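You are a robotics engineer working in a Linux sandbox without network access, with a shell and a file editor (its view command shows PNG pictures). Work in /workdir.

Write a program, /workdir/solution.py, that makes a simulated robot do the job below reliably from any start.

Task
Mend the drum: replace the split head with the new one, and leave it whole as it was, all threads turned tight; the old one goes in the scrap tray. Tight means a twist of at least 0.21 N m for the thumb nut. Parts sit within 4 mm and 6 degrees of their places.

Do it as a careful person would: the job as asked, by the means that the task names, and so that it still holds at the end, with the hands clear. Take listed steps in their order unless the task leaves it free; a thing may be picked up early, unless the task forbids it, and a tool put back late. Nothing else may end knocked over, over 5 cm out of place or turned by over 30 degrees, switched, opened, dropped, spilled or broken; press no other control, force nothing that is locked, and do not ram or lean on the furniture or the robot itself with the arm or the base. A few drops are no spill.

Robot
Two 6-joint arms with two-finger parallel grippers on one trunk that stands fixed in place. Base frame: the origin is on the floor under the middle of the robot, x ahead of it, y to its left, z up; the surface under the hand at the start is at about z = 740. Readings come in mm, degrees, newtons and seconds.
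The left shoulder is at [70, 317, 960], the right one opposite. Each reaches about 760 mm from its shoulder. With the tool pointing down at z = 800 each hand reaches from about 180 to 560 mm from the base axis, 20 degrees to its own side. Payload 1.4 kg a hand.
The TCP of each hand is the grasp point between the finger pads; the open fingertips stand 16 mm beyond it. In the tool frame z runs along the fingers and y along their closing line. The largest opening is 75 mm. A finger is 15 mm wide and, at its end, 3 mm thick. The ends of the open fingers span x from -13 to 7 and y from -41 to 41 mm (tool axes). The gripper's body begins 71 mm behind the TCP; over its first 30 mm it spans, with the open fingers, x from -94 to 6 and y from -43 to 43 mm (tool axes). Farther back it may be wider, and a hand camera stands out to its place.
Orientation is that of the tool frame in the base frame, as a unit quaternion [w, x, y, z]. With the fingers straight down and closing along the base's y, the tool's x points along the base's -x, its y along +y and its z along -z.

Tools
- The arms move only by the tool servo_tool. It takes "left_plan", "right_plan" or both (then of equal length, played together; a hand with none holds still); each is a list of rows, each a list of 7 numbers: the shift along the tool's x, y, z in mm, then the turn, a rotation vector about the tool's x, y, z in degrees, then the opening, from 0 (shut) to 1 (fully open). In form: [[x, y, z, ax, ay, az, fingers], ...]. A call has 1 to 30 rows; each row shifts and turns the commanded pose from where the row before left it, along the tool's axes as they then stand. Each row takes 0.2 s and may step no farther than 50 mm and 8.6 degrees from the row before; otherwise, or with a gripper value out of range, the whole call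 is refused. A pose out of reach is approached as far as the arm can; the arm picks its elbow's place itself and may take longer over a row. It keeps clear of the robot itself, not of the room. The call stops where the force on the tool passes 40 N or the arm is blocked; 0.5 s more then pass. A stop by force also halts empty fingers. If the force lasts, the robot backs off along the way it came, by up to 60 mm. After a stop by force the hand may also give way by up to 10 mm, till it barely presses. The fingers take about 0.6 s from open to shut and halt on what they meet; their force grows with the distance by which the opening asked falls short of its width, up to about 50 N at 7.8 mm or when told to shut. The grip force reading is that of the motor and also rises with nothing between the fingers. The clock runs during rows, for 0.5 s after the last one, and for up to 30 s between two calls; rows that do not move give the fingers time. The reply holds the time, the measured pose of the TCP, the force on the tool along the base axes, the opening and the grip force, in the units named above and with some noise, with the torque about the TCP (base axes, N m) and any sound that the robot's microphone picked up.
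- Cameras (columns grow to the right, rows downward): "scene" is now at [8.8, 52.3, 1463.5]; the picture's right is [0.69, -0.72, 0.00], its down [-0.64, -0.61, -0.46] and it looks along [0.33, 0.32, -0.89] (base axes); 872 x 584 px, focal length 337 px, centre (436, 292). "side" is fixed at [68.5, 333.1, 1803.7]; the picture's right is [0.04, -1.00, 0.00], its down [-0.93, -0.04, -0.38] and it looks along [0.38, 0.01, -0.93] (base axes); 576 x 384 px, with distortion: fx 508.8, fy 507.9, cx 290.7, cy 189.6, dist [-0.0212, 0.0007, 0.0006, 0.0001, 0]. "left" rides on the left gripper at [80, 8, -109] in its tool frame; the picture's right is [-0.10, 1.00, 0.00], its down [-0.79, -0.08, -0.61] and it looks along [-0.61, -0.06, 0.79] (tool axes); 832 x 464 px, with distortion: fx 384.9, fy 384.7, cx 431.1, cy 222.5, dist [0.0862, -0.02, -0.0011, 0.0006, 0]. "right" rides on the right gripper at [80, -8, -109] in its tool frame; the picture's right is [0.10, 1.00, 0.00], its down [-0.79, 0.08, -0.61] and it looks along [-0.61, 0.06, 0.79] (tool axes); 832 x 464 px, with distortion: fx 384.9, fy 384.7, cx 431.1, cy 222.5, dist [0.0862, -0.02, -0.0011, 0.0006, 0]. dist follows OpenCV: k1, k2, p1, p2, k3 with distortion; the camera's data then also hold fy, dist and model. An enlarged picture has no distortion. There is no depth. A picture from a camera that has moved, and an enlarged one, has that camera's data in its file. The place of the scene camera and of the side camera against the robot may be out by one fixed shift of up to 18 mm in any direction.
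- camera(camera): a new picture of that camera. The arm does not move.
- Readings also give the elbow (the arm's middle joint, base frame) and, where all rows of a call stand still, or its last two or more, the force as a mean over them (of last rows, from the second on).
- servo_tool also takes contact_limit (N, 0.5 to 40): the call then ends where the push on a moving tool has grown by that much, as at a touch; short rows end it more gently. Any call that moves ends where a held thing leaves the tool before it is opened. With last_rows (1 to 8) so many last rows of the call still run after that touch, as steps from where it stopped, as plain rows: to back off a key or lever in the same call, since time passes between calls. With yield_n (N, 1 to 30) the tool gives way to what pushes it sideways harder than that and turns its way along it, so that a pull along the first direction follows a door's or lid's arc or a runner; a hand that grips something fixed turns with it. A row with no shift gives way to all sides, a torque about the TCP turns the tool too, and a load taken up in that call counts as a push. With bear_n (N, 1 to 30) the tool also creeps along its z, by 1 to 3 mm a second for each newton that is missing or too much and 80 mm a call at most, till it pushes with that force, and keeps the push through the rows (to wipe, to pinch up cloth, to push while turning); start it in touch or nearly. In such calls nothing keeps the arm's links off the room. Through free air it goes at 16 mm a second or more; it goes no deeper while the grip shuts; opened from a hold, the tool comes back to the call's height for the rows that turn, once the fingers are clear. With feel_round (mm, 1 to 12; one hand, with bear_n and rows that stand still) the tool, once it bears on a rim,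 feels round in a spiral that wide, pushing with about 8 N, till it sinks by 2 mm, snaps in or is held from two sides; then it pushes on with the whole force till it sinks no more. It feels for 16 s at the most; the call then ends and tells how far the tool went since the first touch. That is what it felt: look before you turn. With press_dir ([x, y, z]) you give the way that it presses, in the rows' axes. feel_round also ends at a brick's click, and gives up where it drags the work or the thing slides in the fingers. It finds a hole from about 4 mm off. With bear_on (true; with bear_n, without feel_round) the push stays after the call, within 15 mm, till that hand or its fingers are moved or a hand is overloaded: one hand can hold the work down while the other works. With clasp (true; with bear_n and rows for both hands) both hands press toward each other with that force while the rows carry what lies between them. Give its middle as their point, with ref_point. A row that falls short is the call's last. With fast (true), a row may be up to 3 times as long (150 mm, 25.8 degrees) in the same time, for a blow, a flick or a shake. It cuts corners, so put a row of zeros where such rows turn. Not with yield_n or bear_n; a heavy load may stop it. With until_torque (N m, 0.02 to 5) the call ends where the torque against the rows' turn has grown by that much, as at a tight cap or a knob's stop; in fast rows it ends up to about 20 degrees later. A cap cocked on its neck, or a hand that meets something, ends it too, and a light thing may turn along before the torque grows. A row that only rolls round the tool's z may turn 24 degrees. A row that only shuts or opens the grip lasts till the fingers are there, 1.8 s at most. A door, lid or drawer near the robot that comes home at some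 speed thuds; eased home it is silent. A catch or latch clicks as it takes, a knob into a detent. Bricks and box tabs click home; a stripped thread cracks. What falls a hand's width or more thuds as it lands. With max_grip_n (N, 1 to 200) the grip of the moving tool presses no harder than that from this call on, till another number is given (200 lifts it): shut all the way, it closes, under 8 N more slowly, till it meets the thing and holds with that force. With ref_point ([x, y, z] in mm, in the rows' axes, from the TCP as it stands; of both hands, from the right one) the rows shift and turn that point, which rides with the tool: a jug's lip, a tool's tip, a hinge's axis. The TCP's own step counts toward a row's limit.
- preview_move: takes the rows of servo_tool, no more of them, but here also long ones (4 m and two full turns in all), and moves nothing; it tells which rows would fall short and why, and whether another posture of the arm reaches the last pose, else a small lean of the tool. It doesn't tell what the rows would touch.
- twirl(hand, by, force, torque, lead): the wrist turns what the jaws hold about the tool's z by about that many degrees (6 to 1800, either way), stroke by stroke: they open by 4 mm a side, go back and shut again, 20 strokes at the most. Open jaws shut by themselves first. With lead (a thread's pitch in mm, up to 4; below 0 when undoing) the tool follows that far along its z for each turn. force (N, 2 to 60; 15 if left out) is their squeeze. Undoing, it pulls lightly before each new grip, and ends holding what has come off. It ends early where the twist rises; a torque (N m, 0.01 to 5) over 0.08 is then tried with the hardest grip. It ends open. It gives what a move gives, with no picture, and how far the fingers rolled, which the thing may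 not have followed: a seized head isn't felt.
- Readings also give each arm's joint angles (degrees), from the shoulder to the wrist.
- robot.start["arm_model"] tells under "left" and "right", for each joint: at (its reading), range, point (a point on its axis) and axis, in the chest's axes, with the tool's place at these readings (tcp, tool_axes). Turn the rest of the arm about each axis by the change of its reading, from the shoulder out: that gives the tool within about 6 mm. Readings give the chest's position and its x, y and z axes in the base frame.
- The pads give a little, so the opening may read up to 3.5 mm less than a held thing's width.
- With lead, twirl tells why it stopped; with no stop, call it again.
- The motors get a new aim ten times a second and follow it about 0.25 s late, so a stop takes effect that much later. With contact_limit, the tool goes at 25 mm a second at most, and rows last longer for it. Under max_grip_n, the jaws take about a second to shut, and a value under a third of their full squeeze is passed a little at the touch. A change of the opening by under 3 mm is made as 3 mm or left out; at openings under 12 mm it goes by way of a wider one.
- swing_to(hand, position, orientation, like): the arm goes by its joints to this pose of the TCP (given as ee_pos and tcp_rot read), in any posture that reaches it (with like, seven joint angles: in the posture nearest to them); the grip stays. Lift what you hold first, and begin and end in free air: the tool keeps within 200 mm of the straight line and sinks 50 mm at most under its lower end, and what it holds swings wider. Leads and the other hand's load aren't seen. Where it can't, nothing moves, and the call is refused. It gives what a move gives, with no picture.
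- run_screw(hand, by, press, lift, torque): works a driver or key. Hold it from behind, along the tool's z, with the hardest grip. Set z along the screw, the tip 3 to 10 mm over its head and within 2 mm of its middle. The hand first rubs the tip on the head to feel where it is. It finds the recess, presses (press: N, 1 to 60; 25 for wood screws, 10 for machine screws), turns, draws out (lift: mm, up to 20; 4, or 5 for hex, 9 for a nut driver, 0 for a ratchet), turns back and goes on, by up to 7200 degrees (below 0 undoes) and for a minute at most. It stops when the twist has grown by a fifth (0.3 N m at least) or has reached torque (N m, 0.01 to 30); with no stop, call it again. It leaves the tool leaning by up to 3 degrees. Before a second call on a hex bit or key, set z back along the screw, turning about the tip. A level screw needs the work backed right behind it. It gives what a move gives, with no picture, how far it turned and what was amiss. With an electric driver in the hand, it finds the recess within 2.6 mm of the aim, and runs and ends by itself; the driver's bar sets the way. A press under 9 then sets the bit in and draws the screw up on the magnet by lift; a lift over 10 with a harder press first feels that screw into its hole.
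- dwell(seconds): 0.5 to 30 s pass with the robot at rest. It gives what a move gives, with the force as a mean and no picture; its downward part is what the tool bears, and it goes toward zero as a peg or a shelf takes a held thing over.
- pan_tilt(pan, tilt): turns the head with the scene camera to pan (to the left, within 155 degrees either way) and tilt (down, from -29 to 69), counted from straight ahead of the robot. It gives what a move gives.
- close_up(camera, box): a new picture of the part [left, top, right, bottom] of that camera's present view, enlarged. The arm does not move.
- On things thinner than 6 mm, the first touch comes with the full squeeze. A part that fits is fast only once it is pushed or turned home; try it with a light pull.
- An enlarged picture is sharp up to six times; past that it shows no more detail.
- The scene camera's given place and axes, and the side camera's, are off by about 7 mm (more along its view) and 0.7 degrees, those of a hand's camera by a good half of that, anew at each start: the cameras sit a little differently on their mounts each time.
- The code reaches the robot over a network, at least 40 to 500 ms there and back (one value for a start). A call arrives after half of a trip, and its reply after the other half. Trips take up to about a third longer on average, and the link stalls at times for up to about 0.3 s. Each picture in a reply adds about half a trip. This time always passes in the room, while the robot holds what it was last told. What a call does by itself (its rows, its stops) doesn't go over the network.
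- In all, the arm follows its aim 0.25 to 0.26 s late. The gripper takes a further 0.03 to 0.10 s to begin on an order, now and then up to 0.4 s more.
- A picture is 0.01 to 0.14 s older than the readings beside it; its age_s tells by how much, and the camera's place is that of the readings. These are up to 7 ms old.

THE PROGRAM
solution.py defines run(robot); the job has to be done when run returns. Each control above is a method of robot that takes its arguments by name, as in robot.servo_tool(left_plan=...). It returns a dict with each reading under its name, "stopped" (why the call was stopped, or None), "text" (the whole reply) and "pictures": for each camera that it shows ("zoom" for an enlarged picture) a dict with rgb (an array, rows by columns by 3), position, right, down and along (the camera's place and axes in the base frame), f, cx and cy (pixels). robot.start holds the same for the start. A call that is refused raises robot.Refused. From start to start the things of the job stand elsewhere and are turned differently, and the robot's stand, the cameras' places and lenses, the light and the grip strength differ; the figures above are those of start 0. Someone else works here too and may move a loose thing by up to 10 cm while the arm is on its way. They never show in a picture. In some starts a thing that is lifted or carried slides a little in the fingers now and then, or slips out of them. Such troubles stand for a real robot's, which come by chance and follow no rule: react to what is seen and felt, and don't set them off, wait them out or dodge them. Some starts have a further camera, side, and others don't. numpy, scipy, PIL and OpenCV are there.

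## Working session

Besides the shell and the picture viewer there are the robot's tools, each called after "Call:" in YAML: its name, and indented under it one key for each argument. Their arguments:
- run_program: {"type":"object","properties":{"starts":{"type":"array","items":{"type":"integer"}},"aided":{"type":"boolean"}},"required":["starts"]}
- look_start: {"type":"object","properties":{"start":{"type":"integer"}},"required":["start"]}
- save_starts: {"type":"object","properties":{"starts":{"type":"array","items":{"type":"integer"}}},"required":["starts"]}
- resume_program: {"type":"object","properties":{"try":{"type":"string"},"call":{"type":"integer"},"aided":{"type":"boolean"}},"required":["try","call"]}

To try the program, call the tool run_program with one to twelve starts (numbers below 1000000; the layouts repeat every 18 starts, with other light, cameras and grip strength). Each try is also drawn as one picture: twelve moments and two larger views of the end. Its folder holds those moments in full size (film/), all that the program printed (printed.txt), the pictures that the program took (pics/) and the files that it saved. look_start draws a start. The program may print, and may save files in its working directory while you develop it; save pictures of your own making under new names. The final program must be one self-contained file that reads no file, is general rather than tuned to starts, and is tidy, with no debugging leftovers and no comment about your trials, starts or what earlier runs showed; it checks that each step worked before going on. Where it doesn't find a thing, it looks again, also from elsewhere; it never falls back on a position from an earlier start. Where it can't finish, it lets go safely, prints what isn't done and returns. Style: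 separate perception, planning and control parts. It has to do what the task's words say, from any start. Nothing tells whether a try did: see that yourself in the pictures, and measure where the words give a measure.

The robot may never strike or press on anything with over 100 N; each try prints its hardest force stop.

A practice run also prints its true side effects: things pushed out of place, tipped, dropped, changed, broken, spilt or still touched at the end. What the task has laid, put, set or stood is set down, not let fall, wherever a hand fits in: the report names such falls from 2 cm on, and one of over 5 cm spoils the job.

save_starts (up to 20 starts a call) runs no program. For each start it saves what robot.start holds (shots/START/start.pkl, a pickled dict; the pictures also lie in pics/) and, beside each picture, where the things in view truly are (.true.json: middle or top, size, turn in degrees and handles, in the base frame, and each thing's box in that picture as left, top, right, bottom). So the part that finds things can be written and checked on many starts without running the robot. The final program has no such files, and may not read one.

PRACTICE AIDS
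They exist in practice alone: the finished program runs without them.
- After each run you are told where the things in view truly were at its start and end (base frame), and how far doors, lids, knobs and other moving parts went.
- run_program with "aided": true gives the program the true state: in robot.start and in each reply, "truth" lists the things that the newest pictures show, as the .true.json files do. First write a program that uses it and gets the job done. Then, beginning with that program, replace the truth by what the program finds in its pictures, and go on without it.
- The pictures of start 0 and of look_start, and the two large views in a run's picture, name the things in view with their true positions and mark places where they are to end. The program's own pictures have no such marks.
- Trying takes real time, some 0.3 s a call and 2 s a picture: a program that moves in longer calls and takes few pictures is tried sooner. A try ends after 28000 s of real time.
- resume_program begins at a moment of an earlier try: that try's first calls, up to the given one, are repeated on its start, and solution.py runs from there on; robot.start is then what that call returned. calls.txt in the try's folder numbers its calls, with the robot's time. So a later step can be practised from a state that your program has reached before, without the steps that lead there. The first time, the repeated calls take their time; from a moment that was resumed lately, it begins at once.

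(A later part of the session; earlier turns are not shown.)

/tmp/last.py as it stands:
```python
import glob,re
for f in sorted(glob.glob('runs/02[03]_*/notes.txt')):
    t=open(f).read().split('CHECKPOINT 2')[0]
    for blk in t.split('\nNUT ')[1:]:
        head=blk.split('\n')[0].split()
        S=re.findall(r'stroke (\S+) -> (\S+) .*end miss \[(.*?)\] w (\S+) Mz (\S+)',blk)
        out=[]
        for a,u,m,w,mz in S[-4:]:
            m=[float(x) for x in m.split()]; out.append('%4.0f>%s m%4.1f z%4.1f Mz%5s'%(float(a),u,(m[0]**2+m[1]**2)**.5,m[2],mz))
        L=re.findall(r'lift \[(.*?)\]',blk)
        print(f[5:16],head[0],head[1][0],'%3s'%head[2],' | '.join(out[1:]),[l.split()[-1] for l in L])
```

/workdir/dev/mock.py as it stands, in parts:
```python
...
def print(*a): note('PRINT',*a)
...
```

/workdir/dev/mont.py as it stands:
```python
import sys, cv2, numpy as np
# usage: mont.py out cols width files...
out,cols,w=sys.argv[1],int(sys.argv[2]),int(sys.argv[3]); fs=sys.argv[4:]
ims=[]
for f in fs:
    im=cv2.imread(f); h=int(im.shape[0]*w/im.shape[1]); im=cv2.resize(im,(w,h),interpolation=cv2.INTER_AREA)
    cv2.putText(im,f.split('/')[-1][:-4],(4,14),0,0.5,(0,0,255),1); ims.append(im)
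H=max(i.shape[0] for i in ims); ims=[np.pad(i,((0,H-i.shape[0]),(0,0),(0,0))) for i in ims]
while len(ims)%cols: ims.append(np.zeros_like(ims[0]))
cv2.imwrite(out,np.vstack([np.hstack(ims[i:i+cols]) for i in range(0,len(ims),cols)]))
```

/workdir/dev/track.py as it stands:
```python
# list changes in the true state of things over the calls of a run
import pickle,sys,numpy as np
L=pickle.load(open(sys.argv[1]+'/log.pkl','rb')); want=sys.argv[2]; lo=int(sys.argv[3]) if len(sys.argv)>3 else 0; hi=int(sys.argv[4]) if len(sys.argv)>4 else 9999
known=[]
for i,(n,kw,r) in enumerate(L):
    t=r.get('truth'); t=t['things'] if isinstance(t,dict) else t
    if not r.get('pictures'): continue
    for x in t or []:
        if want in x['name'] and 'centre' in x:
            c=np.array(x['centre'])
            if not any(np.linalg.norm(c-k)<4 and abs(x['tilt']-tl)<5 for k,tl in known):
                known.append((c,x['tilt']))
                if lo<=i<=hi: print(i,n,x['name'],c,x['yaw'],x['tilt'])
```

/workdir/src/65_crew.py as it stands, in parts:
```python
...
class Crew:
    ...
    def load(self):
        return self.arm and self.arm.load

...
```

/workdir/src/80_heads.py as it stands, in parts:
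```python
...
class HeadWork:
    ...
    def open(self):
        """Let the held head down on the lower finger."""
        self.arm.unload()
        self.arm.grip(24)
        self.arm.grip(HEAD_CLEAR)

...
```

```bash
cd /workdir && sed -n 470,482p runs/023_start39/notes.txt | grep -v "travel\|route\|  core" | cut -c1-200; grep "look first nut l\|look .* nut [lr] " runs/023_start39/notes.txt | cut -c1-110; python3 dev/mont.py view/a.png 2 830 runs/023_start39/o0579.jpg runs/023_start39/o0703.jpg; python3 dev/track.py runs/023_start39 hoop | cut -c1-150 | tail -22
```

```text
 sight new head # 510 sup 0.60 n 324 moved [-1.  -0.6  5.4 -0.4  1.3  0. ] rel [  0.2  -6.2 101.5] yaw 168.6 tilt 14.4 true [419, -5, 850] -150 14 true [420, 3, 783] -130 0
 look drum s 0.4 # 522 sup 0.55 n 587 sur 1 d [-0.1 -0.1  0.1  0.1] est [420.7   7.2] 95.4 
 fitted new head 522 sup 0.60 n 360 [-1.17  0.03  0.46  0.12  0.    0.  ]
CHECKPOINT 5 522 put the hoop back t 978.0 real 1926
  hoop take [(-3, 'l'), (-2, 'l'), (3, 'l')]
 look hoop l 0.4 # 525 sup 0.04 n 306 sur 2 d [-1.3 -0.6  0.7 -0. ] est [519.2 190.5] 122.1 true [547, 170, 752] -103 0
 look hoop l 6 # 525 sup 0.49 n 238 sur 34 d [-26.9 -10.4   2.4  -0. ] est [519.2 190.5] 122.1 true [547, 170, 752] -103 0
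MISHAP # 525 confirm < take < take_hoop < fit_hoop | the hoop has moved
 look first nut l 0.4 # 126 sup 0.69 n 85 sur 0 d [ 0.2  0.4  0.6 -0. ] est [339.3 -99.8] -32.0 true [337, -10
 look second nut l 0.4 # 213 sup 0.58 n 88 sur 0 d [-0.3 -1.2  0.   0. ] est [293.2 -52. ] 106.4 true [292, -5
 look fourth nut l 0.4 # 335 sup 0.64 n 130 sur 0 d [ 1.9  0.4  0.3 -0.1] est [557.6  64.9] -57.8 true [555, 5
 look third nut r 0.4 # 443 sup 0.53 n 82 sur 0 d [-1.6 -0.2  0.2  0.1] est [ 467.6 -186.7] -115.8 true [464, 
 look first nut l 0.4 # 579 sup 0.35 n 46 sur 0 d [ 0.1 -0.3  0.1 -0. ] est [338.6 -99.3] -32.0 true [337, -10
 look first nut l 6 # 579 sup 0.35 n 46 sur 0 d [ 0.2 -0.5 -0.1  0. ] est [338.6 -99.3] -32.0 true [337, -102,
 look first nut l 0.4 # 603 sup 0.34 n 47 sur 0 d [ 0.2 -0.1 -0.   0. ] est [337.8 -99.8] -0.0 true [337, -102
 look first nut l 6 # 603 sup 0.34 n 47 sur 0 d [ 0.2 -0.1 -0.   0. ] est [337.8 -99.8] -0.0 true [337, -102, 
 look first nut l 0.4 # 628 sup 0.35 n 52 sur 0 d [-0.  -0.6  0.  -0. ] est [336.5 -99.7] 0.3 true [337, -102,
 look first nut l 6 # 628 sup 0.34 n 52 sur 0 d [-0.  -0.6 -0.  -0. ] est [336.5 -99.7] 0.3 true [337, -102, 7
 look first nut l 0.4 # 653 sup 0.33 n 48 sur 0 d [-0.1 -0.3 -0.2  0. ] est [ 336.9 -100. ] -0.0 true [337, -1
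 look first nut l 6 # 653 sup 0.33 n 48 sur 0 d [-0.2 -0.3 -0.2  0. ] est [ 336.9 -100. ] -0.0 true [337, -102
 look first nut l 0.4 # 678 sup 0.33 n 49 sur 0 d [ 1.2  0.  -0.1  0. ] est [337.4 -99.5] -0.1 true [337, -102
 look first nut l 6 # 678 sup 0.31 n 46 sur 0 d [ 1.2 -0.  -0.1  0. ] est [337.4 -99.5] -0.1 true [337, -102, 
 look first nut l 0.4 # 703 sup 0.35 n 49 sur 0 d [ 0.9 -0.3 -0.2  0. ] est [336.2 -99.6] 0.3 true [337, -102,
 look first nut l 6 # 703 sup 0.35 n 49 sur 0 d [ 0.9 -0.4 -0.2  0. ] est [336.2 -99.6] 0.3 true [337, -102, 7
 look first nut l 0.4 # 728 sup 0.36 n 44 sur 0 d [ 0.2 -0.  -0.2  0. ] est [337.5 -99.7] -0.1 true [337, -102
 look second nut l 0.4 # 805 sup 0.47 n 110 sur 0 d [-0.6  0.5  0.2 -0. ] est [292.6 -53. ] 106.4 true [292, -
 look fourth nut l 0.4 # 882 sup 0.51 n 118 sur 1 d [-0.7  1.7 -0.3  0.2] est [556.4  62.1] -57.8 true [555, 5
 look third nut r 0.4 # 995 sup 0.52 n 110 sur 1 d [-0.4 -0.9 -0.2  0.1] est [ 466.8 -186. ] -115.8 true [464,
0 start drum hoop [417.   7. 821.] -135.0 0
384 camera drum hoop [420.   4. 821.] -133.0 0
451 camera drum hoop [414.   9. 847.] -128.0 2
454 camera drum hoop [517. 188. 767.] -103.0 2
458 camera drum hoop [521. 185. 752.] -103.0 0
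525 camera drum hoop [547. 170. 752.] -103.0 0
550 camera drum hoop [540. 179. 779.] -98.0 2
555 camera drum hoop [421.  13. 854.] -125.0 3
558 close_up drum hoop [417.   8. 840.] -129.0 1
561 close_up drum hoop [417.   4. 840.] -130.0 1
797 camera drum hoop [424.   6. 821.] -128.0 0
874 camera drum hoop [417.   1. 821.] -134.0 0
927 camera drum hoop [413.   3. 821.] -134.0 0
```

View /workdir/view/a.png

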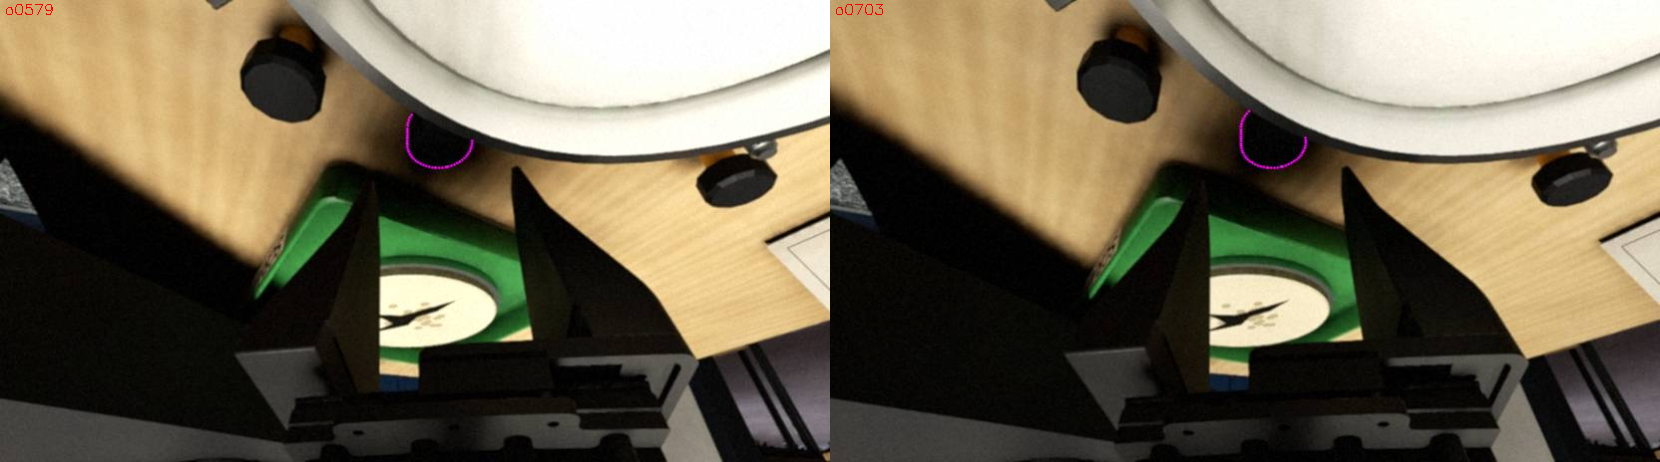

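```bash
cd /workdir && ctx(){ n=$(grep -n "MISHAP # $2 " runs/023_start$1/notes.txt | cut -d: -f1); echo "=== $1 $2"; sed -n "$((n-$3)),$((n+$4))p" runs/023_start$1/notes.txt | grep -v "travel\|route\|  core\| look tray\| look old" | cut -c1-190; }; ctx 41 957 9 16; ctx 43 963 9 6; ctx 43 1063 14 14
```

```text
=== 41 957
   settle miss [-0.52 -1.42 -0.36] lead [-0.16  0.01 -0.41]
   stroke -53.1 -> 0.22  homing [-0.  0.] end miss [ 1.44 -0.05  1.26] w 27.9 Mz 0.24 F [-1.9 -1.7 -0.5]
 look drum s 0.4 # 954 sup 0.42 n 937 sur 0 d [ 0.4  0.1 -0.5 -0.3] est [355.7 -67.7] 2.3 true [347, -66, 783] -133 0
   stroke -52.0 -> 0.08  homing [-0.  0.] end miss [-4.46 -1.39 -0.2 ] w 27.9 Mz 0.42 F [-1.5 -1.3  0.7]
 look drum s 0.4 # 956 sup 0.45 n 1073 sur 0 d [-0.   0.2 -0.2 -0. ] est [355.9 -67.8] 2.1 true [347, -66, 783] -133 0
   # 957 servo_tool ['stopped in row 11 (right hand): the held thing left the tool; the commanded pose is now the measured one']
MISHAP # 957 _send < play < stroke < tighten < tighten_nuts | stopped in row 11 (right hand): the held thing left the tool; the commanded pose is now the measured one
 look drum s 0.4 # 963 sup 0.48 n 1112 sur 0 d [ 0.1 -0.   0.1  0. ] est [355.8 -67.8] 2.0 
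NUT 3 right 0 -81 129 t 2048.0
 look drum r 0.4 # 969 sup 0.52 n 255 sur 1 d [-0.2  0.2  0.6 -0.3] est [355.8 -67.8] 2.0 true [347, -66, 783] -133 0
 look drum r 0.4 # 972 sup 0.50 n 805 sur 2 d [ 0.2 -1.  -0.2  0.1] est [355.5 -67.9] 1.9 true [347, -66, 783] -133 0
 look drum r 0.4 # 975 sup 0.47 n 737 sur 1 d [ 0.4  1.1  0.  -0.1] est [355.6 -67.9] 2.0 true [347, -66, 783] -133 0
   settle miss [0.62 0.45 1.11] lead [0. 0. 0.]
=== 43 963
 look drum s 0.4 # 959 sup 0.40 n 997 sur 2 d [-1.5 -1.4  0.7  1. ] est [417.5   9.1] 91.8 true [417, 9, 783] -133 0
   stroke -2.3 -> 0.00  homing [-0. -0.] end miss [ 0.01 -0.94 -0.02] w 28.1 Mz 0.39 F [ 4.   1.1 -0.9]
   twist 0.39 true [420, -90, 830] 127 0 true [417, 9, 783] -133 0
 look drum s 0.4 # 961 sup 0.40 n 979 sur 2 d [-1.4 -1.3  0.8  1.1] est [417.5   9.1] 91.8 true [417, 9, 783] -133 0
   stroke -2.1 -> 0.00  homing [-0. -0.] end miss [-0.17 -0.86 -0.02] w 28.1 Mz 0.46 F [4.2 2.4 0.1]
   twist 0.46 true [420, -90, 830] 125 0 true [417, 9, 783] -133 0
   # 963 servo_tool ["right hand out of reach, approached as far as the arm can: row 1 (row 1: the arm can't take that pose from this posture; short by 0.0 mm and 4.0 deg
MISHAP # 963 _send < play < glide < let_go < swing < tighten < tighten_nuts | a pose is beyond the right arm's reach
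 look drum s 0.4 # 969 sup 0.40 n 1135 sur 0 d [ 0.1  0.1  0.  -0. ] est [417.5   9.2] 91.8 
=== 43 1063
   stroke -54.4 -> 0.50  homing [ 0. -0.] end miss [-0.29 -0.27  0.05] w 28.1 Mz 0.06 F [ 1.9 -4.3  0. ]
 look drum s 0.4 # 1056 sup 0.38 n 103 sur 1 d [ 0.3 -0.1  0.1  0.2] est [417.5   9.7] 90.9 true [417, 10, 783] -134 0
   stroke -46.2 -> 0.37  homing [ 0. -0.] end miss [ 0.51 -0.92  0.21] w 28.1 Mz 0.03 F [ 2.3 -4.3 -0.7]
 look drum s 0.4 # 1058 sup 0.26 n 51 sur 4 d [ 5.3 -0.3 -0.  -0.1] est [417.4   9.8] 91.0 true [417, 10, 783] -134 0
 look drum s 6 # 1058 sup 0.23 n 60 sur 1 d [ 1.5 -2.   0.1  5.4] est [417.4   9.8] 91.0 true [417, 10, 783] -134 0
 look drum s 40 # 1058 sup 0.32 n 51 sur 3 d [  1.3  -1.5   0.1 -26.1] est [417.4   9.8] 91.0 true [417, 10, 783] -134 0
 look drum l 0.4 # 1061 sup 0.35 n 440 sur 1 d [-1.3 -0.9 -0.2 -0.3] est [419.1  11.3] 64.6 true [416, 10, 783] -134 0
 look drum l 6 # 1061 sup 0.37 n 448 sur 3 d [-1.2 -1.1 -0.4  7.9] est [419.1  11.3] 64.6 true [416, 10, 783] -134 0
 look drum l 40 # 1061 sup 0.40 n 537 sur 4 d [-1.2 -1.1 -0.4 28.2] est [419.1  11.3] 64.6 true [416, 10, 783] -134 0
   settle miss [-1.3   0.24  1.5 ] lead [-0.4  -0.46  1.01]
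   stroke -6.5 -> 0.35  homing [-0.14 -0.58] end miss [ 0.65 -1.53 -0.11] w 23.8 Mz 0.04 F [-3.1  2.3 -1.1]
MISHAP # 1063 stroke < draw_up < tighten < tighten_nuts | the second nut is not between the fingers
 look drum s 0.4 # 1069 sup 0.33 n 1110 sur 1 d [-2.3 -0.6  0.7 -0.5] est [419.1  11.1] 64.5 
 look drum s 6 # 1069 sup 0.34 n 1116 sur 2 d [-2.4 -0.4  0.9  4.9] est [419.1  11.1] 64.5 
 look drum s 40 # 1069 sup 0.39 n 1140 sur 3 d [-1.4  1.6  0.2 26. ] est [419.1  11.1] 64.5 
NUT 1 left 0 -153 57 t 2176.3
 look drum l 0.4 # 1076 sup 0.48 n 292 sur 4 d [-2.5 -0.5  0.6 -1.2] est [417.   10.5] 90.5 true [416, 10, 783] -134 0
 look drum l 0.4 # 1079 sup 0.41 n 847 sur 2 d [-0.3 -2.3  0.2  0. ] est [416.9  10.4] 90.3 true [416, 10, 783] -134 0
```

```bash
cd /workdir && ctx(){ n=$(grep -n "MISHAP # $2 " runs/023_start$1/notes.txt | cut -d: -f1); echo "=== $1 $2"; sed -n "$((n-$3)),$((n+$4))p" runs/023_start$1/notes.txt | grep -v "travel\|route\|  core\| look tray\| look old" | cut -c1-190; }; ctx 47 107 9 3; ctx 46 390 12 3; ctx 49 759 14 3; python3 /tmp/last.py | grep 023 | cut -c1-150
```

```text
=== 47 107
   stroke 139.9 -> 3.49  homing [-2.81  2.68] end miss [2.32 4.62 0.43] w 27.7 Mz -0.08 F [-8.8  8.7  0. ]
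 look drum l 0.4 # 100 sup 0.55 n 601 sur 0 d [ 0.4  0.8 -0.1 -0.4] est [418.3   5.9] -6.2 true [421, 14, 783] -141 0
   settle miss [ 0.85 -0.25 -1.2 ] lead [-0.96  0.3  -1.9 ]
   stroke 139.5 -> 3.88  homing [-3.01  2.77] end miss [ 2.75  2.5  -0.81] w 28.1 Mz -0.12 F [-6.7  9.7 -0.4]
 look drum l 0.4 # 105 sup 0.54 n 593 sur 12 d [ 1.9  4.4 -0.4 -3.8] est [418.9   6.5] -6.6 true [424, 19, 783] -145 0
   settle miss [ 0.05 -1.36 -1.03] lead [-1.39  0.43 -1.3 ]
   stroke 139.4 -> 4.27  homing [-3.81  4.01] end miss [ 2.6   0.29 -2.69] w 28.1 Mz -0.09 F [ 3.6 -3.2  0.6]
MISHAP # 107 play < glide < let_go < swing < regrip < take_off < remove_nuts | a pose is beyond the left arm's reach
   anchor moved [ 0.04 -0.17  0.63 -0.33  0.05 -0.1 ]
=== 46 390
   settle miss [ 0.99 -1.74  1.93] lead [-1.35 -0.47 -0.11]
   stroke 119.4 -> 3.65  homing [-0.  0.] end miss [ 3.82 -0.21 -0.61] w 27.9 Mz -0.03 F [-8.7 -4.4 -2.1]
 look drum r 0.4 # 382 sup 0.62 n 266 sur 0 d [-0.1  0.6  0.1  0. ] est [423.7  -4.1] 89.1 true [418, 3, 783] -135 0
   settle miss [-0.36 -0.84  1.32] lead [-1.85  0.4  -1.08]
   stroke 119.6 -> 3.98  homing [-0.  0.] end miss [ 2.68 -0.12 -1.7 ] w 27.9 Mz -0.07 F [-9.2 -3.7 -1.4]
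 look drum r 0.4 # 387 sup 0.62 n 270 sur 0 d [0.2 0.6 0.  0.1] est [423.4  -4.2] 89.1 true [418, 3, 783] -135 0
   settle miss [4.91 0.58 2.44] lead [-1.67  0.83 -1.73]
   settle miss [ 2.78 -2.9   3.99] lead [-4.13  0.53 -2.95]
   settle miss [-3.83  3.6  -6.15] lead [-5.52  1.99 -4.95]
MISHAP # 390 settle < regrip < take_off < remove_nuts | the fingers did not get round what they should grip
 look drum s 0.4 # 397 sup 0.60 n 975 sur 0 d [-1.5 -0.9  0.3  0.1] est [423.1  -4.1] 89.1 
=== 49 759
 look drum l 0.4 # 746 sup 0.53 n 265 sur 2 d [ 1.8 -1.8  0.6  0. ] est [425.3   1.3] 89.2 true [422, 6, 783] -137 0
   settle miss [-2.28 -0.4  -3.28] lead [0. 0. 0.]
   stroke -119.0 -> 6.17  homing [-0.74  1.13] end miss [2.02 0.89 0.13] w 27.9 Mz 0.1 F [ 0.4 -1.5 -0.3]
 look drum l 0.4 # 751 sup 0.54 n 270 sur 3 d [ 1.3 -3.5  0.1  0. ] est [425.1   1.7] 89.2 true [422, 6, 783] -137 0
   settle miss [0.3  0.28 1.31] lead [1.14 0.2  1.64]
   stroke -118.9 -> 5.84  homing [-1.03  1.37] end miss [ 1.   -0.14 -0.47] w 27.9 Mz 0.1 F [-8.6  2.5  0.5]
 look drum l 0.4 # 756 sup 0.57 n 266 sur 7 d [ 2.4 -2.6 -0.5  0.3] est [426.    1.8] 89.0 true [422, 6, 783] -137 0
   settle miss [-6.87 -3.72 -6.88] lead [0.99 0.06 0.99]
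   settle miss [3.32 0.9  4.23] lead [4.43 1.92 4.42]
   settle miss [4.74 1.99 4.83] lead [2.77 1.47 2.31]
MISHAP # 759 settle < regrip < run_down < fit_nuts | the fingers did not get round what they should grip
 look drum s 0.4 # 766 sup 0.40 n 1089 sur 2 d [ 3.3  0.2 -0.5 -0.8] est [425.9   2.2] 88.9 
023_start36 0 l   0  210>6.41 m 1.3 z 0.8 Mz-0.04 |  160>6.85 m 2.1 z 0.7 Mz-0.01 |   30>6.58 m 1.8 z 0.7 Mz-0.02 ['11.31']
023_start36 1 l   0  210>6.41 m 1.8 z 1.2 Mz-0.03 |  158>6.85 m 0.6 z 0.8 Mz-0.01 |   30>6.58 m 0.8 z 0.4 Mz-0.04 ['9.68']
023_start36 2 l   0  210>6.42 m 0.8 z 0.2 Mz-0.05 |  157>6.85 m 0.4 z 0.7 Mz-0.04 |   30>6.58 m 0.5 z-0.8 Mz  0.0 ['10.91']
023_start36 3 l   0  210>6.40 m 1.0 z 1.9 Mz-0.02 |  162>6.85 m 2.3 z 1.3 Mz-0.06 |   30>6.58 m 3.9 z 1.2 Mz-0.01 ['8.12']
023_start38 0 l  36   90>6.72 m 0.3 z-1.7 Mz-0.07 |   60>6.89 m 1.6 z-2.0 Mz-0.07 |   30>6.58 m 1.3 z-2.1 Mz-0.08 ['6.47']
023_start38 1 l   0  210>6.41 m 0.8 z-0.3 Mz-0.07 |  158>6.85 m 1.2 z-0.7 Mz-0.05 |   30>6.58 m 1.0 z 0.6 Mz-0.01 ['13.5']
023_start38 2 l   0  210>6.41 m 0.8 z-0.5 Mz  0.0 |  159>6.85 m 1.2 z-0.3 Mz-0.02 |   30>6.58 m 0.8 z-0.1 Mz-0.02 ['9.48']
023_start38 3 r  16  170>6.60 m 1.3 z-1.1 Mz-0.03 |   86>6.84 m28.8 z 2.5 Mz-0.71 |   30>6.58 m 6.3 z 0.2 Mz-0.03 []
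023_start39 0 l   0  210>6.41 m 1.0 z 0.4 Mz-0.05 |  160>6.85 m 0.2 z-0.6 Mz-0.03 |   30>6.58 m 1.3 z-0.6 Mz-0.03 ['12.78']
023_start39 1 l   0  210>6.41 m 1.5 z 2.4 Mz-0.04 |  160>6.85 m 0.7 z-0.4 Mz-0.05 |   30>6.58 m 1.8 z 0.0 Mz-0.04 ['10.73']
023_start39 3 l  36  130>6.52 m 0.3 z-0.2 Mz-0.06 |  120>6.85 m 1.4 z-1.4 Mz-0.06 |   30>6.58 m 1.8 z-0.2 Mz-0.07 ['6.21']
023_start39 2 r   0  210>6.40 m 0.6 z-0.2 Mz-0.03 |  162>6.85 m 1.3 z-1.0 Mz-0.06 |   30>6.58 m 0.9 z 0.1 Mz-0.02 ['11.35']
023_start41 0 r   8  210>6.42 m 1.6 z 3.1 Mz-0.02 |  156>6.85 m 3.0 z 0.9 Mz-0.05 |   30>6.58 m 0.7 z-0.2 Mz-0.04 ['5.21']
023_start41 3 r   0  210>6.41 m 0.8 z 0.5 Mz-0.02 |  159>6.85 m 0.8 z 0.8 Mz-0.05 |   30>6.58 m 1.2 z 0.6 Mz-0.04 ['10.1']
023_start41 1 l   0  210>6.41 m 1.0 z 0.4 Mz-0.04 |  158>6.85 m 0.9 z 1.7 Mz-0.06 |   30>6.58 m 1.3 z 0.6 Mz-0.01 ['9.22']
023_start41 2 l   0  210>6.41 m 2.2 z 0.1 Mz-0.02 |  158>6.85 m 1.0 z-0.3 Mz-0.05 |   30>6.58 m 0.9 z-0.1 Mz-0.03 ['8.6']
023_start42 0 r  16  150>6.67 m 1.6 z-1.0 Mz-0.07 |   64>6.85 m 2.3 z 1.7 Mz-0.08 |   30>6.58 m 0.7 z-2.2 Mz-0.05 ['10.73']
023_start42 3 r   0  210>6.41 m 1.9 z-0.5 Mz-0.04 |  160>6.85 m 1.4 z 0.5 Mz-0.06 |   29>6.58 m 0.2 z-0.7 Mz-0.05 ['9.25']
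023_start42 1 l   0  210>6.41 m 1.2 z 0.8 Mz-0.01 |  158>6.85 m 1.0 z-0.1 Mz-0.05 |   30>6.58 m 2.8 z-1.4 Mz-0.02 ['10.85']
023_start42 2 l   0  210>6.41 m 1.5 z 0.1 Mz-0.04 |  160>6.85 m 1.3 z-0.6 Mz-0.05 |   30>6.58 m 2.4 z-0.8 Mz-0.06 ['11.31']
023_start43 0 l   0  211>6.42 m 1.2 z 0.8 Mz-0.03 |  156>6.85 m 2.0 z 0.1 Mz-0.03 |   30>6.58 m 0.3 z 0.3 Mz-0.03 ['9.88']
023_start43 1 l   0  210>6.41 m 1.6 z 0.2 Mz-0.03 |  158>6.85 m 0.6 z-0.2 Mz-0.06 |   30>6.58 m 2.5 z 1.9 Mz-0.07 ['10.4']
023_start43 3 l  36  120>6.64 m 1.3 z-1.0 Mz-0.07 |   77>6.85 m 1.4 z-1.6 Mz-0.07 |   30>6.58 m 1.6 z-1.2 Mz-0.07 ['9.45']
023_start43 2 r   0  210>6.42 m 1.2 z-0.6 Mz-0.07 |  155>6.85 m 1.5 z-0.7 Mz-0.03 |   30>6.58 m 1.3 z-0.6 Mz-0.05 ['9.19']
023_start44 0 l  36  130>6.47 m 1.6 z-2.1 Mz-0.05 |  131>6.84 m18.6 z 8.6 Mz-0.18 |   28>6.58 m 0.5 z 1.1 Mz -0.5 ['9.62']
023_start44 1 l   0  210>6.39 m 1.5 z 0.0 Mz-0.01 |  164>6.85 m 0.9 z-0.1 Mz-0.05 |   30>6.58 m 2.3 z 0.3 Mz-0.02 ['9.72']
023_start44 2 l   0  210>6.41 m 2.3 z 0.1 Mz-0.02 |  160>6.85 m 1.5 z 0.9 Mz-0.03 |   30>6.58 m 0.8 z 0.6 Mz-0.06 ['11.7']
023_start44 3 r   0  210>6.42 m 1.6 z-0.5 Mz-0.01 |  155>6.85 m 0.4 z-0.2 Mz-0.02 |   30>6.58 m 0.5 z 0.1 Mz-0.01 ['10.6']
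023_start46 0 l   0  210>6.42 m 1.9 z 0.3 Mz-0.01 |  156>6.85 m 1.8 z 0.8 Mz-0.05 |   29>6.58 m 0.5 z 0.5 Mz-0.02 ['9.17']
023_start46 1 l   0  210>6.42 m 0.5 z 0.7 Mz-0.06 |  153>6.85 m 0.2 z 1.2 Mz-0.03 |   30>6.58 m 0.7 z 0.6 Mz-0.05 ['9.91']
023_start46 2 r   0  210>6.42 m 0.8 z-0.0 Mz-0.03 |  154>6.85 m 2.9 z 0.5 Mz-0.05 |   30>6.58 m 0.6 z-1.3 Mz-0.01 ['10.3']
023_start46 3 r  36  120>3.32 m 2.1 z-0.9 Mz-0.04 |  119>3.65 m 3.8 z-0.6 Mz-0.03 |  120>3.98 m 2.7 z-1.7 Mz-0.07 []
023_start46 3 r  36  120>6.63 m 0.7 z-0.9 Mz-0.02 |   77>6.85 m 2.0 z-1.7 Mz-0.06 |   30>6.58 m 0.3 z-1.1 Mz-0.07 ['7.48']
023_start47 0 l  36  140>3.49 m 5.2 z 0.4 Mz-0.08 |  140>3.88 m 3.7 z-0.8 Mz-0.12 |  139>4.27 m 2.6 z-2.7 Mz-0.09 []
023_start47 0 l  36  130>6.80 m 6.2 z-1.2 Mz-0.02 |   59>6.96 m 4.3 z-4.0 Mz-0.09 |   30>6.58 m 1.2 z-0.0 Mz-0.13 ['11.5']
023_start47 1 l   0  210>6.44 m 1.6 z-0.2 Mz-0.04 |  147>6.85 m 2.8 z-0.9 Mz-0.06 |   30>6.58 m 2.0 z 0.1 Mz-0.04 ['10.94']
023_start47 2 l   0  210>6.42 m 1.6 z 0.9 Mz-0.04 |  154>6.85 m 1.0 z-0.1 Mz-0.05 |   30>6.58 m 0.4 z 1.5 Mz-0.06 ['9.54']
023_start47 3 r   0  210>6.42 m 1.5 z 0.3 Mz-0.05 |  155>6.85 m 0.5 z-0.6 Mz-0.07 |   30>6.58 m 0.8 z-0.2 Mz-0.01 ['8.79']
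023_start49 0 l   0  210>6.42 m 1.3 z 0.4 Mz-0.02 |  156>6.85 m 0.9 z 0.5 Mz-0.05 |   30>6.58 m 1.6 z 0.1 Mz-0.01 ['8.18']
023_start49 1 l   0  210>6.42 m 1.6 z 0.1 Mz-0.03 |  154>6.85 m 0.6 z 0.5 Mz-0.05 |   30>6.58 m 1.1 z-0.4 Mz-0.09 ['9.38']
023_start49 3 l  36  120>6.64 m 2.3 z-0.5 Mz-0.03 |   75>6.85 m 3.3 z-1.3 Mz-0.05 |   30>6.58 m 1.9 z-0.0 Mz-0.09 ['5.79']
023_start49 2 r   0  210>6.42 m 2.3 z 0.4 Mz-0.03 |  156>6.85 m 0.8 z-0.1 Mz  0.0 |   30>6.58 m 0.5 z 1.2 Mz-0.02 ['10.32']
023_start50 0 l  36  120>6.64 m 2.2 z-3.2 Mz-0.03 |   75>6.85 m 1.1 z-1.3 Mz-0.05 |   30>6.58 m 2.7 z-3.0 Mz-0.04 ['13.84']
023_start50 1 l   0  210>6.41 m 2.0 z 0.6 Mz-0.03 |  159>6.85 m 2.7 z 0.2 Mz-0.05 |   30>6.58 m 2.3 z 1.3 Mz-0.01 ['7.79']
023_start50 2 l   0  210>6.41 m 2.1 z 0.6 Mz-0.03 |  159>6.85 m 1.2 z 0.3 Mz-0.05 |   30>6.58 m 1.5 z 1.0 Mz 0.02 ['6.85']
023_start50 3 r   0  211>6.43 m 1.1 z 0.3 Mz-0.03 |  152>6.85 m 1.5 z-0.0 Mz-0.03 |   30>6.58 m 0.6 z 0.5 Mz-0.03 ['10.76']
023_start53 0 r   8  210>6.42 m 4.2 z 0.6 Mz-0.07 |  156>6.85 m 1.2 z 3.4 Mz-0.08 |   30>6.58 m 2.6 z-1.3 Mz-0.06 ['6.85']
023_start53 2 r   0  210>6.41 m 0.4 z-0.1 Mz-0.03 |  158>6.85 m 1.1 z 0.5 Mz-0.04 |   30>6.58 m 0.2 z-0.2 Mz-0.05 ['10.31']
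023_start53 3 r   0  210>6.41 m 0.8 z 0.1 Mz-0.05 |  158>6.85 m 0.9 z-0.2 Mz-0.02 |   30>6.58 m 0.3 z-0.9 Mz-0.04 ['10.84']
023_start53 1 l   0  210>6.41 m 1.5 z 0.6 Mz-0.02 |  156>6.85 m 0.6 z 0.8 Mz-0.05 |   30>6.58 m 0.6 z 0.1 Mz-0.02 ['8.64']
```

```bash
cd /workdir && grep -n "6\.84" -B7 -A9 runs/023_start44/notes.txt | grep -v "  core" | head -24 | cut -c1-200; grep -n "6\.84" -B5 -A5 runs/023_start38/notes.txt | grep -v "  core"| head -12 | cut -c1-200; cat dev/calls.py; ls dev; tail -5 runs/023_start44/printed.txt | cut -c1-300; ls runs/023_start44 | grep -v "^o0"
```

```text
129- look drum l 0.4 # 138 sup 0.42 n 635 sur 0 d [0.4 0.3 0.  0.2] est [413.   12.9] 0.8 true [418, 9, 783] -134 0
131-   settle miss [ 0.11 -0.95 -0.4 ] lead [0.09 1.38 0.98]
132-   stroke 130.0 -> 6.47  homing [-0. -0.] end miss [-0.18 -1.56 -2.07] w 28.4 Mz -0.05 F [-6.8  6.7 -1.2]
133- look drum l 0.4 # 143 sup 0.42 n 634 sur 0 d [-0.3 -0.1 -0.2  0.2] est [413.5  13.1] 1.0 true [418, 9, 783] -134 0
135-   settle miss [0.44 1.19 0.25] lead [0.03 1.86 1.18]
136:   stroke 130.7 -> 6.84  homing [-0.03 -0.1 ] end miss [-11.59  14.54   8.61] w 26.1 Mz -0.18 F [-1.   6.9 -2.1]
137- look drum l 0.4 # 148 sup 0.30 n 409 sur 4 d [-3.4  2.3 -0.5 -1.1] est [413.7  13.3] 1.2 true [412, 13, 783] -127 0
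138- look drum l 6 # 148 sup 0.49 n 425 sur 4 d [-5.5  3.4 -0.1  7. ] est [413.7  13.3] 1.2 true [412, 13, 783] -127 0
140-   settle miss [ 2.62 -0.3   0.08] lead [0. 0. 0.]
141-   stroke 27.7 -> 6.58  homing [ 0.66 -2.68] end miss [-0.18 -0.48  1.08] w 27.8 Mz -0.5 F [-3.5  4.1  0.7]
142-   lift [-0.62  2.15  9.62] [ 0.   0.2 -2.9]
143- held first nut # 153 sup 0.67 n 107 moved [ 2.  -0.3 -1.5  0.4 -0.1 -0. ] tilt 0.4 w 27.8 est [501.1  34.2 864.8] true [506, 32, 864] 45 1
144- look drum l 0.4 # 154 sup 0.53 n 229 sur 1 d [ 0.3 -1.1  0.3 -0.1] est [408.   17.3] 8.2 true [411, 13, 783] -125 0
435-   settle miss [ 0.36 -1.43  2.75] lead [ 1.07  0.65 -0.46]
436-   stroke 170.0 -> 6.60  homing [0. 0.] end miss [ 0.81 -0.96 -1.08] w 28.0 Mz -0.03 F [-6.6 -3.5 -1. ]
437- look drum r 0.4 # 484 sup 0.45 n 333 sur 2 d [ 2.2 -1.1  0.7 -0. ] est [482.8  65.9] -0.3 true [488, 63, 783] -46 0
439-   settle miss [ 0.62 -1.29  2.81] lead [ 0.89  1.37 -1.83]
440:   stroke 86.5 -> 6.84  homing [ 0. -0.] end miss [-16.35  23.68   2.46] w 28.2 Mz -0.71 F [ 4.8  9.2 -0.6]
441- look drum r 0.4 # 489 sup 0.10 n 467 sur 18 d [ 4.6  7.8  2.3 -1.4] est [483.4  66.4] -0.4 true [400, 45, 783] 13 0
442- look drum r 6 # 489 sup 0.31 n 414 sur 18 d [-2.1 27.5 -0.3 -0.4] est [483.4  66.4] -0.4 true [400, 45, 783] 13 0
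443- look drum r 40 # 489 sup 0.52 n 268 sur 10 d [-86.  -20.9  -0.7 -31.2] est [483.4  66.4] -0.4 true [400, 45, 783] 13 0
444- look drum r 10 # 490 sup 0.53 n 268 sur 0 d [-0.1 -0.1 -0.2 -0.1] est [397.7  46.5] -31.5 true [400, 45, 783] 13 0
import pickle,sys,numpy as np
np.set_printoptions(precision=1,suppress=True,linewidth=200)
L=pickle.load(open(sys.argv[1]+'/log.pkl','rb'))
for i in range(int(sys.argv[2]),int(sys.argv[3])+1):
    n,kw,r=L[i]
    if n!='servo_tool': print(i,n,{k:v for k,v in kw.items()}); continue
    s='left' if 'left_plan' in kw else 'right'; rows=np.array(kw[s+'_plan'])
    print(i,s,len(rows),'open %.1f'%(rows[-1,6]*75),{k:v for k,v in kw.items() if 'plan' not in k},'t',r['t'],'pos',r[s+'_ee_pos'],'F',r[s+'_force'],'M',r[s+'_torque'],'w',r[s+'_grip_width'],'gf',r[s+'_grip_force'],[l for l in r['text'].split('\n') if not l.startswith(('left','right','t:','chest','head pan'))])
    if len(sys.argv)>4: print(rows)
calls.py
devlib.py
e1.py
e10.py
e11.py
e12.py
e2.py
e3.py
e4.py
e5.py
e6.py
e7.py
e8.py
e9.py
explib.py
explib2.py
kin.py
lib3.py
lib4.py
maps.pkl
mock.py
mockall.sh
model0.py
mont.py
off.py
p1.py
p2.py
p3.py
p4.py
p5.py
p6.py
pic.py
pics.py
r1.py
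s1.py
s2.py
s3.py
s4.py
t1.py
t2.py
t3.py
t4.py
t5.py
t6.py
t7.py
t8.py
t9.py
t_swing.py
tools.py
track.py
vis.py
Trying again: the new head is not seen on its seat
Stopped because the new head lies where no finger gets under it. Not done: lay the new head on the shell, put the hoop back, put the thumb nuts back, tighten the thumb nuts, check the drum.
calls.txt
ck_0.pkl
ck_1.pkl
ck_2.pkl
ck_3.pkl
ck_4.pkl
film
film.png
log.pkl
notes.txt
pics
printed.txt
solution.py
```

```bash
cd /workdir && python3 dev/calls.py runs/023_start43 955 964 v | cut -c1-330; python3 dev/calls.py runs/023_start41 949 958 | cut -c1-300; python3 dev/track.py runs/023_start41 "thumb nut" 945 1010 | cut -c1-120 | head -30
```

```text
955 close_up {'camera': 'scene', 'box': [363, 216, 497, 350]}
956 right 4 open 24.0 {'fast': False} t 1955.5 pos [419.8, -89.1, 854.7] F [1.1, 1.8, -1.3] M [-0.13, -0.09, 0.31] w 28.1 gf 26.7 []
[[ 1.6  1.4  5.3  0.5  1.2 -3.2  0.3]
 [-1.9 -1.3 -5.9 -0.5 -1.2  4.2  0.3]
 [ 0.  -0.   0.  -0.  -0.   1.5  0.3]
 [ 0.  -0.  -0.   0.  -0.   0.   0.3]]
957 close_up {'camera': 'scene', 'box': [363, 216, 497, 350]}
958 right 4 open 24.0 {'fast': False} t 1958.6 pos [419.8, -89.0, 854.8] F [5.4, 3.2, 0.3] M [0.02, -0.1, 0.42] w 28.1 gf 26.0 []
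[[ 1.9  1.7  0.6  0.   0.  -3.1  0.3]
 [-1.  -1.7  0.  -0.  -0.   4.2  0.3]
 [ 0.  -0.   0.  -0.  -0.   1.5  0.3]
 [-0.  -0.   0.   0.  -0.   0.   0.3]]
959 close_up {'camera': 'scene', 'box': [363, 216, 497, 350]}
960 right 4 open 24.0 {'fast': False} t 1961.6 pos [419.7, -89.0, 854.8] F [4.0, 1.1, -0.9] M [0.14, -0.1, 0.39] w 28.1 gf 25.7 []
[[ 2.1  1.   5.7  0.6  1.1 -3.5  0.3]
 [-2.  -1.2 -5.8 -0.6 -1.1  4.2  0.3]
 [ 0.  -0.   0.  -0.  -0.   1.5  0.3]
 [-0.   0.   0.  -0.  -0.   0.   0.3]]
961 close_up {'camera': 'scene', 'box': [363, 216, 497, 350]}
962 right 4 open 24.0 {'fast': False} t 1964.6 pos [419.8, -88.9, 854.8] F [4.2, 2.4, 0.1] M [0.1, -0.06, 0.46] w 28.1 gf 26.1 []
[[ 2.3  0.9  5.8  0.6  1.1 -3.4  0.3]
 [-2.1 -1.1 -5.8 -0.6 -1.1  4.2  0.3]
 [ 0.  -0.   0.  -0.  -0.   1.5  0.3]
 [ 0.   0.   0.   0.  -0.   0.   0.3]]
963 right 3 open 42.0 {'fast': True} t 1966.1 pos [419.2, -88.8, 854.5] F [-2.0, -1.0, -0.6] M [0.01, 0.02, 0.02] w 42.0 gf 0.1 []
[[  0.    0.    0.    0.    0.    0.    0.6]
 [ -0.1   0.4 -18.    0.5  -0.4  -5.1   0.6]
 [  0.   -0.    0.   -0.    0.    0.    0.6]]
964 right 1 open 42.0 {} t 1967.1 pos [421.8, -87.4, 844.3] F [-3.8, -2.2, 0.2] M [0.02, 0.0, -0.01] w 42.0 gf 0.1 []
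[[ 1.4 -1.3 21.3  0.3  1.   0.6  0.6]]
949 right 3 open 42.0 {'fast': True} t 2015.9 pos [348.2, -167.4, 867.2] F [0.1, 0.4, -2.3] M [-0.02, -0.06, -0.01] w 41.9 gf 0.2 []
950 right 11 open 42.0 {'fast': True} t 2019.0 pos [355.2, -171.7, 864.7] F [4.2, 1.8, 0.5] M [0.03, 0.01, -0.01] w 41.9 gf 0.0 []
951 camera {'camera': 'right'}
952 right 3 open 42.0 {} t 2021.7 pos [353.9, -172.9, 852.3] F [-0.2, 0.1, 1.9] M [0.03, 0.07, 0.0] w 41.9 gf 0.1 []
953 right 14 open 24.0 {'fast': False, 'until_torque': 0.25} t 2027.1 pos [352.3, -175.9, 855.4] F [-1.9, -1.7, -0.5] M [-0.04, 0.27, 0.24] w 27.9 gf 26.7 []
954 close_up {'camera': 'scene', 'box': [371, 219, 495, 343]}
955 right 12 open 24.0 {'fast': False, 'until_torque': 0.25} t 2032.3 pos [354.0, -173.1, 857.6] F [-1.5, -1.3, 0.7] M [0.08, 0.0, 0.42] w 27.9 gf 26.3 []
956 close_up {'camera': 'scene', 'box': [371, 219, 495, 343]}
957 right 12 open 24.0 {'fast': False, 'until_torque': 0.25} t 2037.3 pos [361.4, -178.5, 856.4] F [-1.0, -0.4, 0.8] M [0.02, -0.02, -0.01] w 23.9 gf 0.0 ['stopped in row 11 (right hand): the held thing left the tool; the commanded pose is now the measured one']
958 right 1 open 24.0 {} t 2038.4 pos [361.3, -178.6, 856.5] F [-2.2, -0.9, -1.1] M [-0.02, -0.02, -0.01] w 23.9 gf 0.0 []
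```

```bash
cd /workdir && python3 - <<'E'
import pickle,glob,re,collections
for run,i in (('43',963),('47',107)):
    L=pickle.load(open(f'runs/023_start{run}/log.pkl','rb'))
    for k in (i-1,i,i+1):
        n,kw,r=L[k]; s='left' if 'left_plan' in kw else 'right'
        print(k,n,r.get(s+'_ee_pos'),r.get(s+'_joint angles'),r['stopped'],[l for l in r['text'].split('\n') if not l.startswith(('left_','right_','t:','chest','head pan'))])
    print(L[0][2]['arm_model']['right']['range'])
E
python3 dev/calls.py runs/023_start47 106 109 v | cut -c1-250 | tail -16; grep -h "out of reach" runs/02*/notes.txt | cut -c1-200
```

```text
962 servo_tool [419.8, -88.9, 854.8] [27.6, 46.2, 0.0, 68.6, 65.8, 89.8, 26.7] None ["right joints allow a turn about the tool's z of: [90.0, -150.0]"]
963 servo_tool [419.2, -88.8, 854.5] [27.7, 46.2, 0.0, 68.5, 65.9, 89.8, 26.8] None ["right hand out of reach, approached as far as the arm can: row 1 (row 1: the arm can't take that pose from this posture; short by 0.0 mm and 4.0 degrees)", "right joints allow a turn about the tool's z of: [90.0, -150.0]"]
964 servo_tool [421.8, -87.4, 844.3] [27.6, 47.4, 0.0, 68.9, 64.3, 89.7, 27.0] None ["right joints allow a turn about the tool's z of: [90.0, -150.0]"]
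[[-148.0, 173.0], [-88.0, 118.0], [0.0, 0.0], [2.0, 175.0], [-88.0, 88.0], [2.0, 178.0], [-118.0, 118.0]]
106 servo_tool [527.5, -7.1, 861.7] [27.2, 67.8, 0.0, 28.4, 70.3, 55.5, -72.0] None ["left joints allow a turn about the tool's z of: [40.0, 0.0]"]
107 servo_tool [518.1, -21.9, 862.8] [40.7, 65.5, 0.0, 32.4, 68.2, 122.8, 75.2] None ["left joints allow a turn about the tool's z of: [10.0, -40.0]"]
108 servo_tool [518.7, -21.7, 862.8] [40.6, 65.5, 0.0, 32.4, 68.1, 122.7, 75.1] None ["left joints allow a turn about the tool's z of: [10.0, -40.0]"]
[[-148.0, 173.0], [-88.0, 118.0], [0.0, 0.0], [2.0, 175.0], [-88.0, 88.0], [2.0, 178.0], [-118.0, 118.0]]
 [ 0.   0.  -0.   0.   0.  -0.   0.6]]
107 left 10 open 24.0 {'fast': True} t 220.7 pos [518.1, -21.9, 862.8] F [3.6, -3.2, 0.6] M [-0.12, 0.1, -0.09] w 28.1 gf 33.1 []
[[  0.    0.    0.    0.    0.    0.    0.3]
 [  0.    0.    0.    0.    0.    0.    0.3]
 [ -8.8   0.1 -12.9  -8.   -0.8  -8.7   0.3]
 [ -1.5  -4.2  -2.4 -13.4  -0.4 -19.1   0.3]
 [ -0.7  -3.4  -1.5 -13.3  -0.4 -19.2   0.3]
 [  0.   -2.8  -0.2 -13.3  -0.3 -19.2   0.3]
 [  5.9  -2.3   7.9 -13.9   0.9 -18.8   0.3]
 [  1.4  -2.    2.1 -13.4  -0.3 -19.1   0.3]
 [  0.9  -0.8   1.3  -6.7  -0.1  -9.5   0.3]
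 [  0.    0.    0.    0.    0.    0.    0.3]]
108 left 1 open 24.0 {} t 221.7 pos [518.7, -21.7, 862.8] F [-2.0, 2.7, -1.4] M [0.02, 0.02, -0.02] w 28.1 gf 32.9 []
[[-0.8 -6.  -5.   1.5  1.2 -0.2  0.3]]
109 left 1 open 44.1 {} t 222.9 pos [518.7, -21.7, 862.9] F [-1.3, 1.5, -0.9] M [0.01, -0.02, -0.01] w 44.1 gf 0.1 []
[[0.  0.  0.  0.  0.  0.  0.6]]
   # 635 servo_tool ["left hand out of reach, approached as far as the arm can: row 3 (row 3: the arm would meet the robot's body; short by 3.0 mm and 0.0 degrees)"]
MISHAP # 635 _send < play < glide < settle < pick_up < fetch < fit_nuts | out of reach
   # 652 servo_tool ["left hand out of reach, approached as far as the arm can: row 10 (row 10: the arm would meet the robot's body; short by 11.0 mm and 0.0 degrees)"]
MISHAP # 652 _send < play < travel < pick_up < fetch < fit_nuts | out of reach
   # 670 servo_tool ["left hand out of reach, approached as far as the arm can: row 8 (row 8: the arm would meet the robot's body; short by 17.0 mm and 3.0 degrees)"]
MISHAP # 670 _send < play < travel < pick_up < fetch < fit_nuts | out of reach
   # 3 servo_tool ['left hand out of reach, approached as far as the arm can: row 20 (row 20: the arm would meet the other arm; short by 16.0 mm and 1.0 degrees)']
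<run_path>.Mishap: out of reach
   # 963 servo_tool ["right hand out of reach, approached as far as the arm can: row 1 (row 1: the arm can't take that pose from this posture; short by 0.0 mm and 4.0 deg
```

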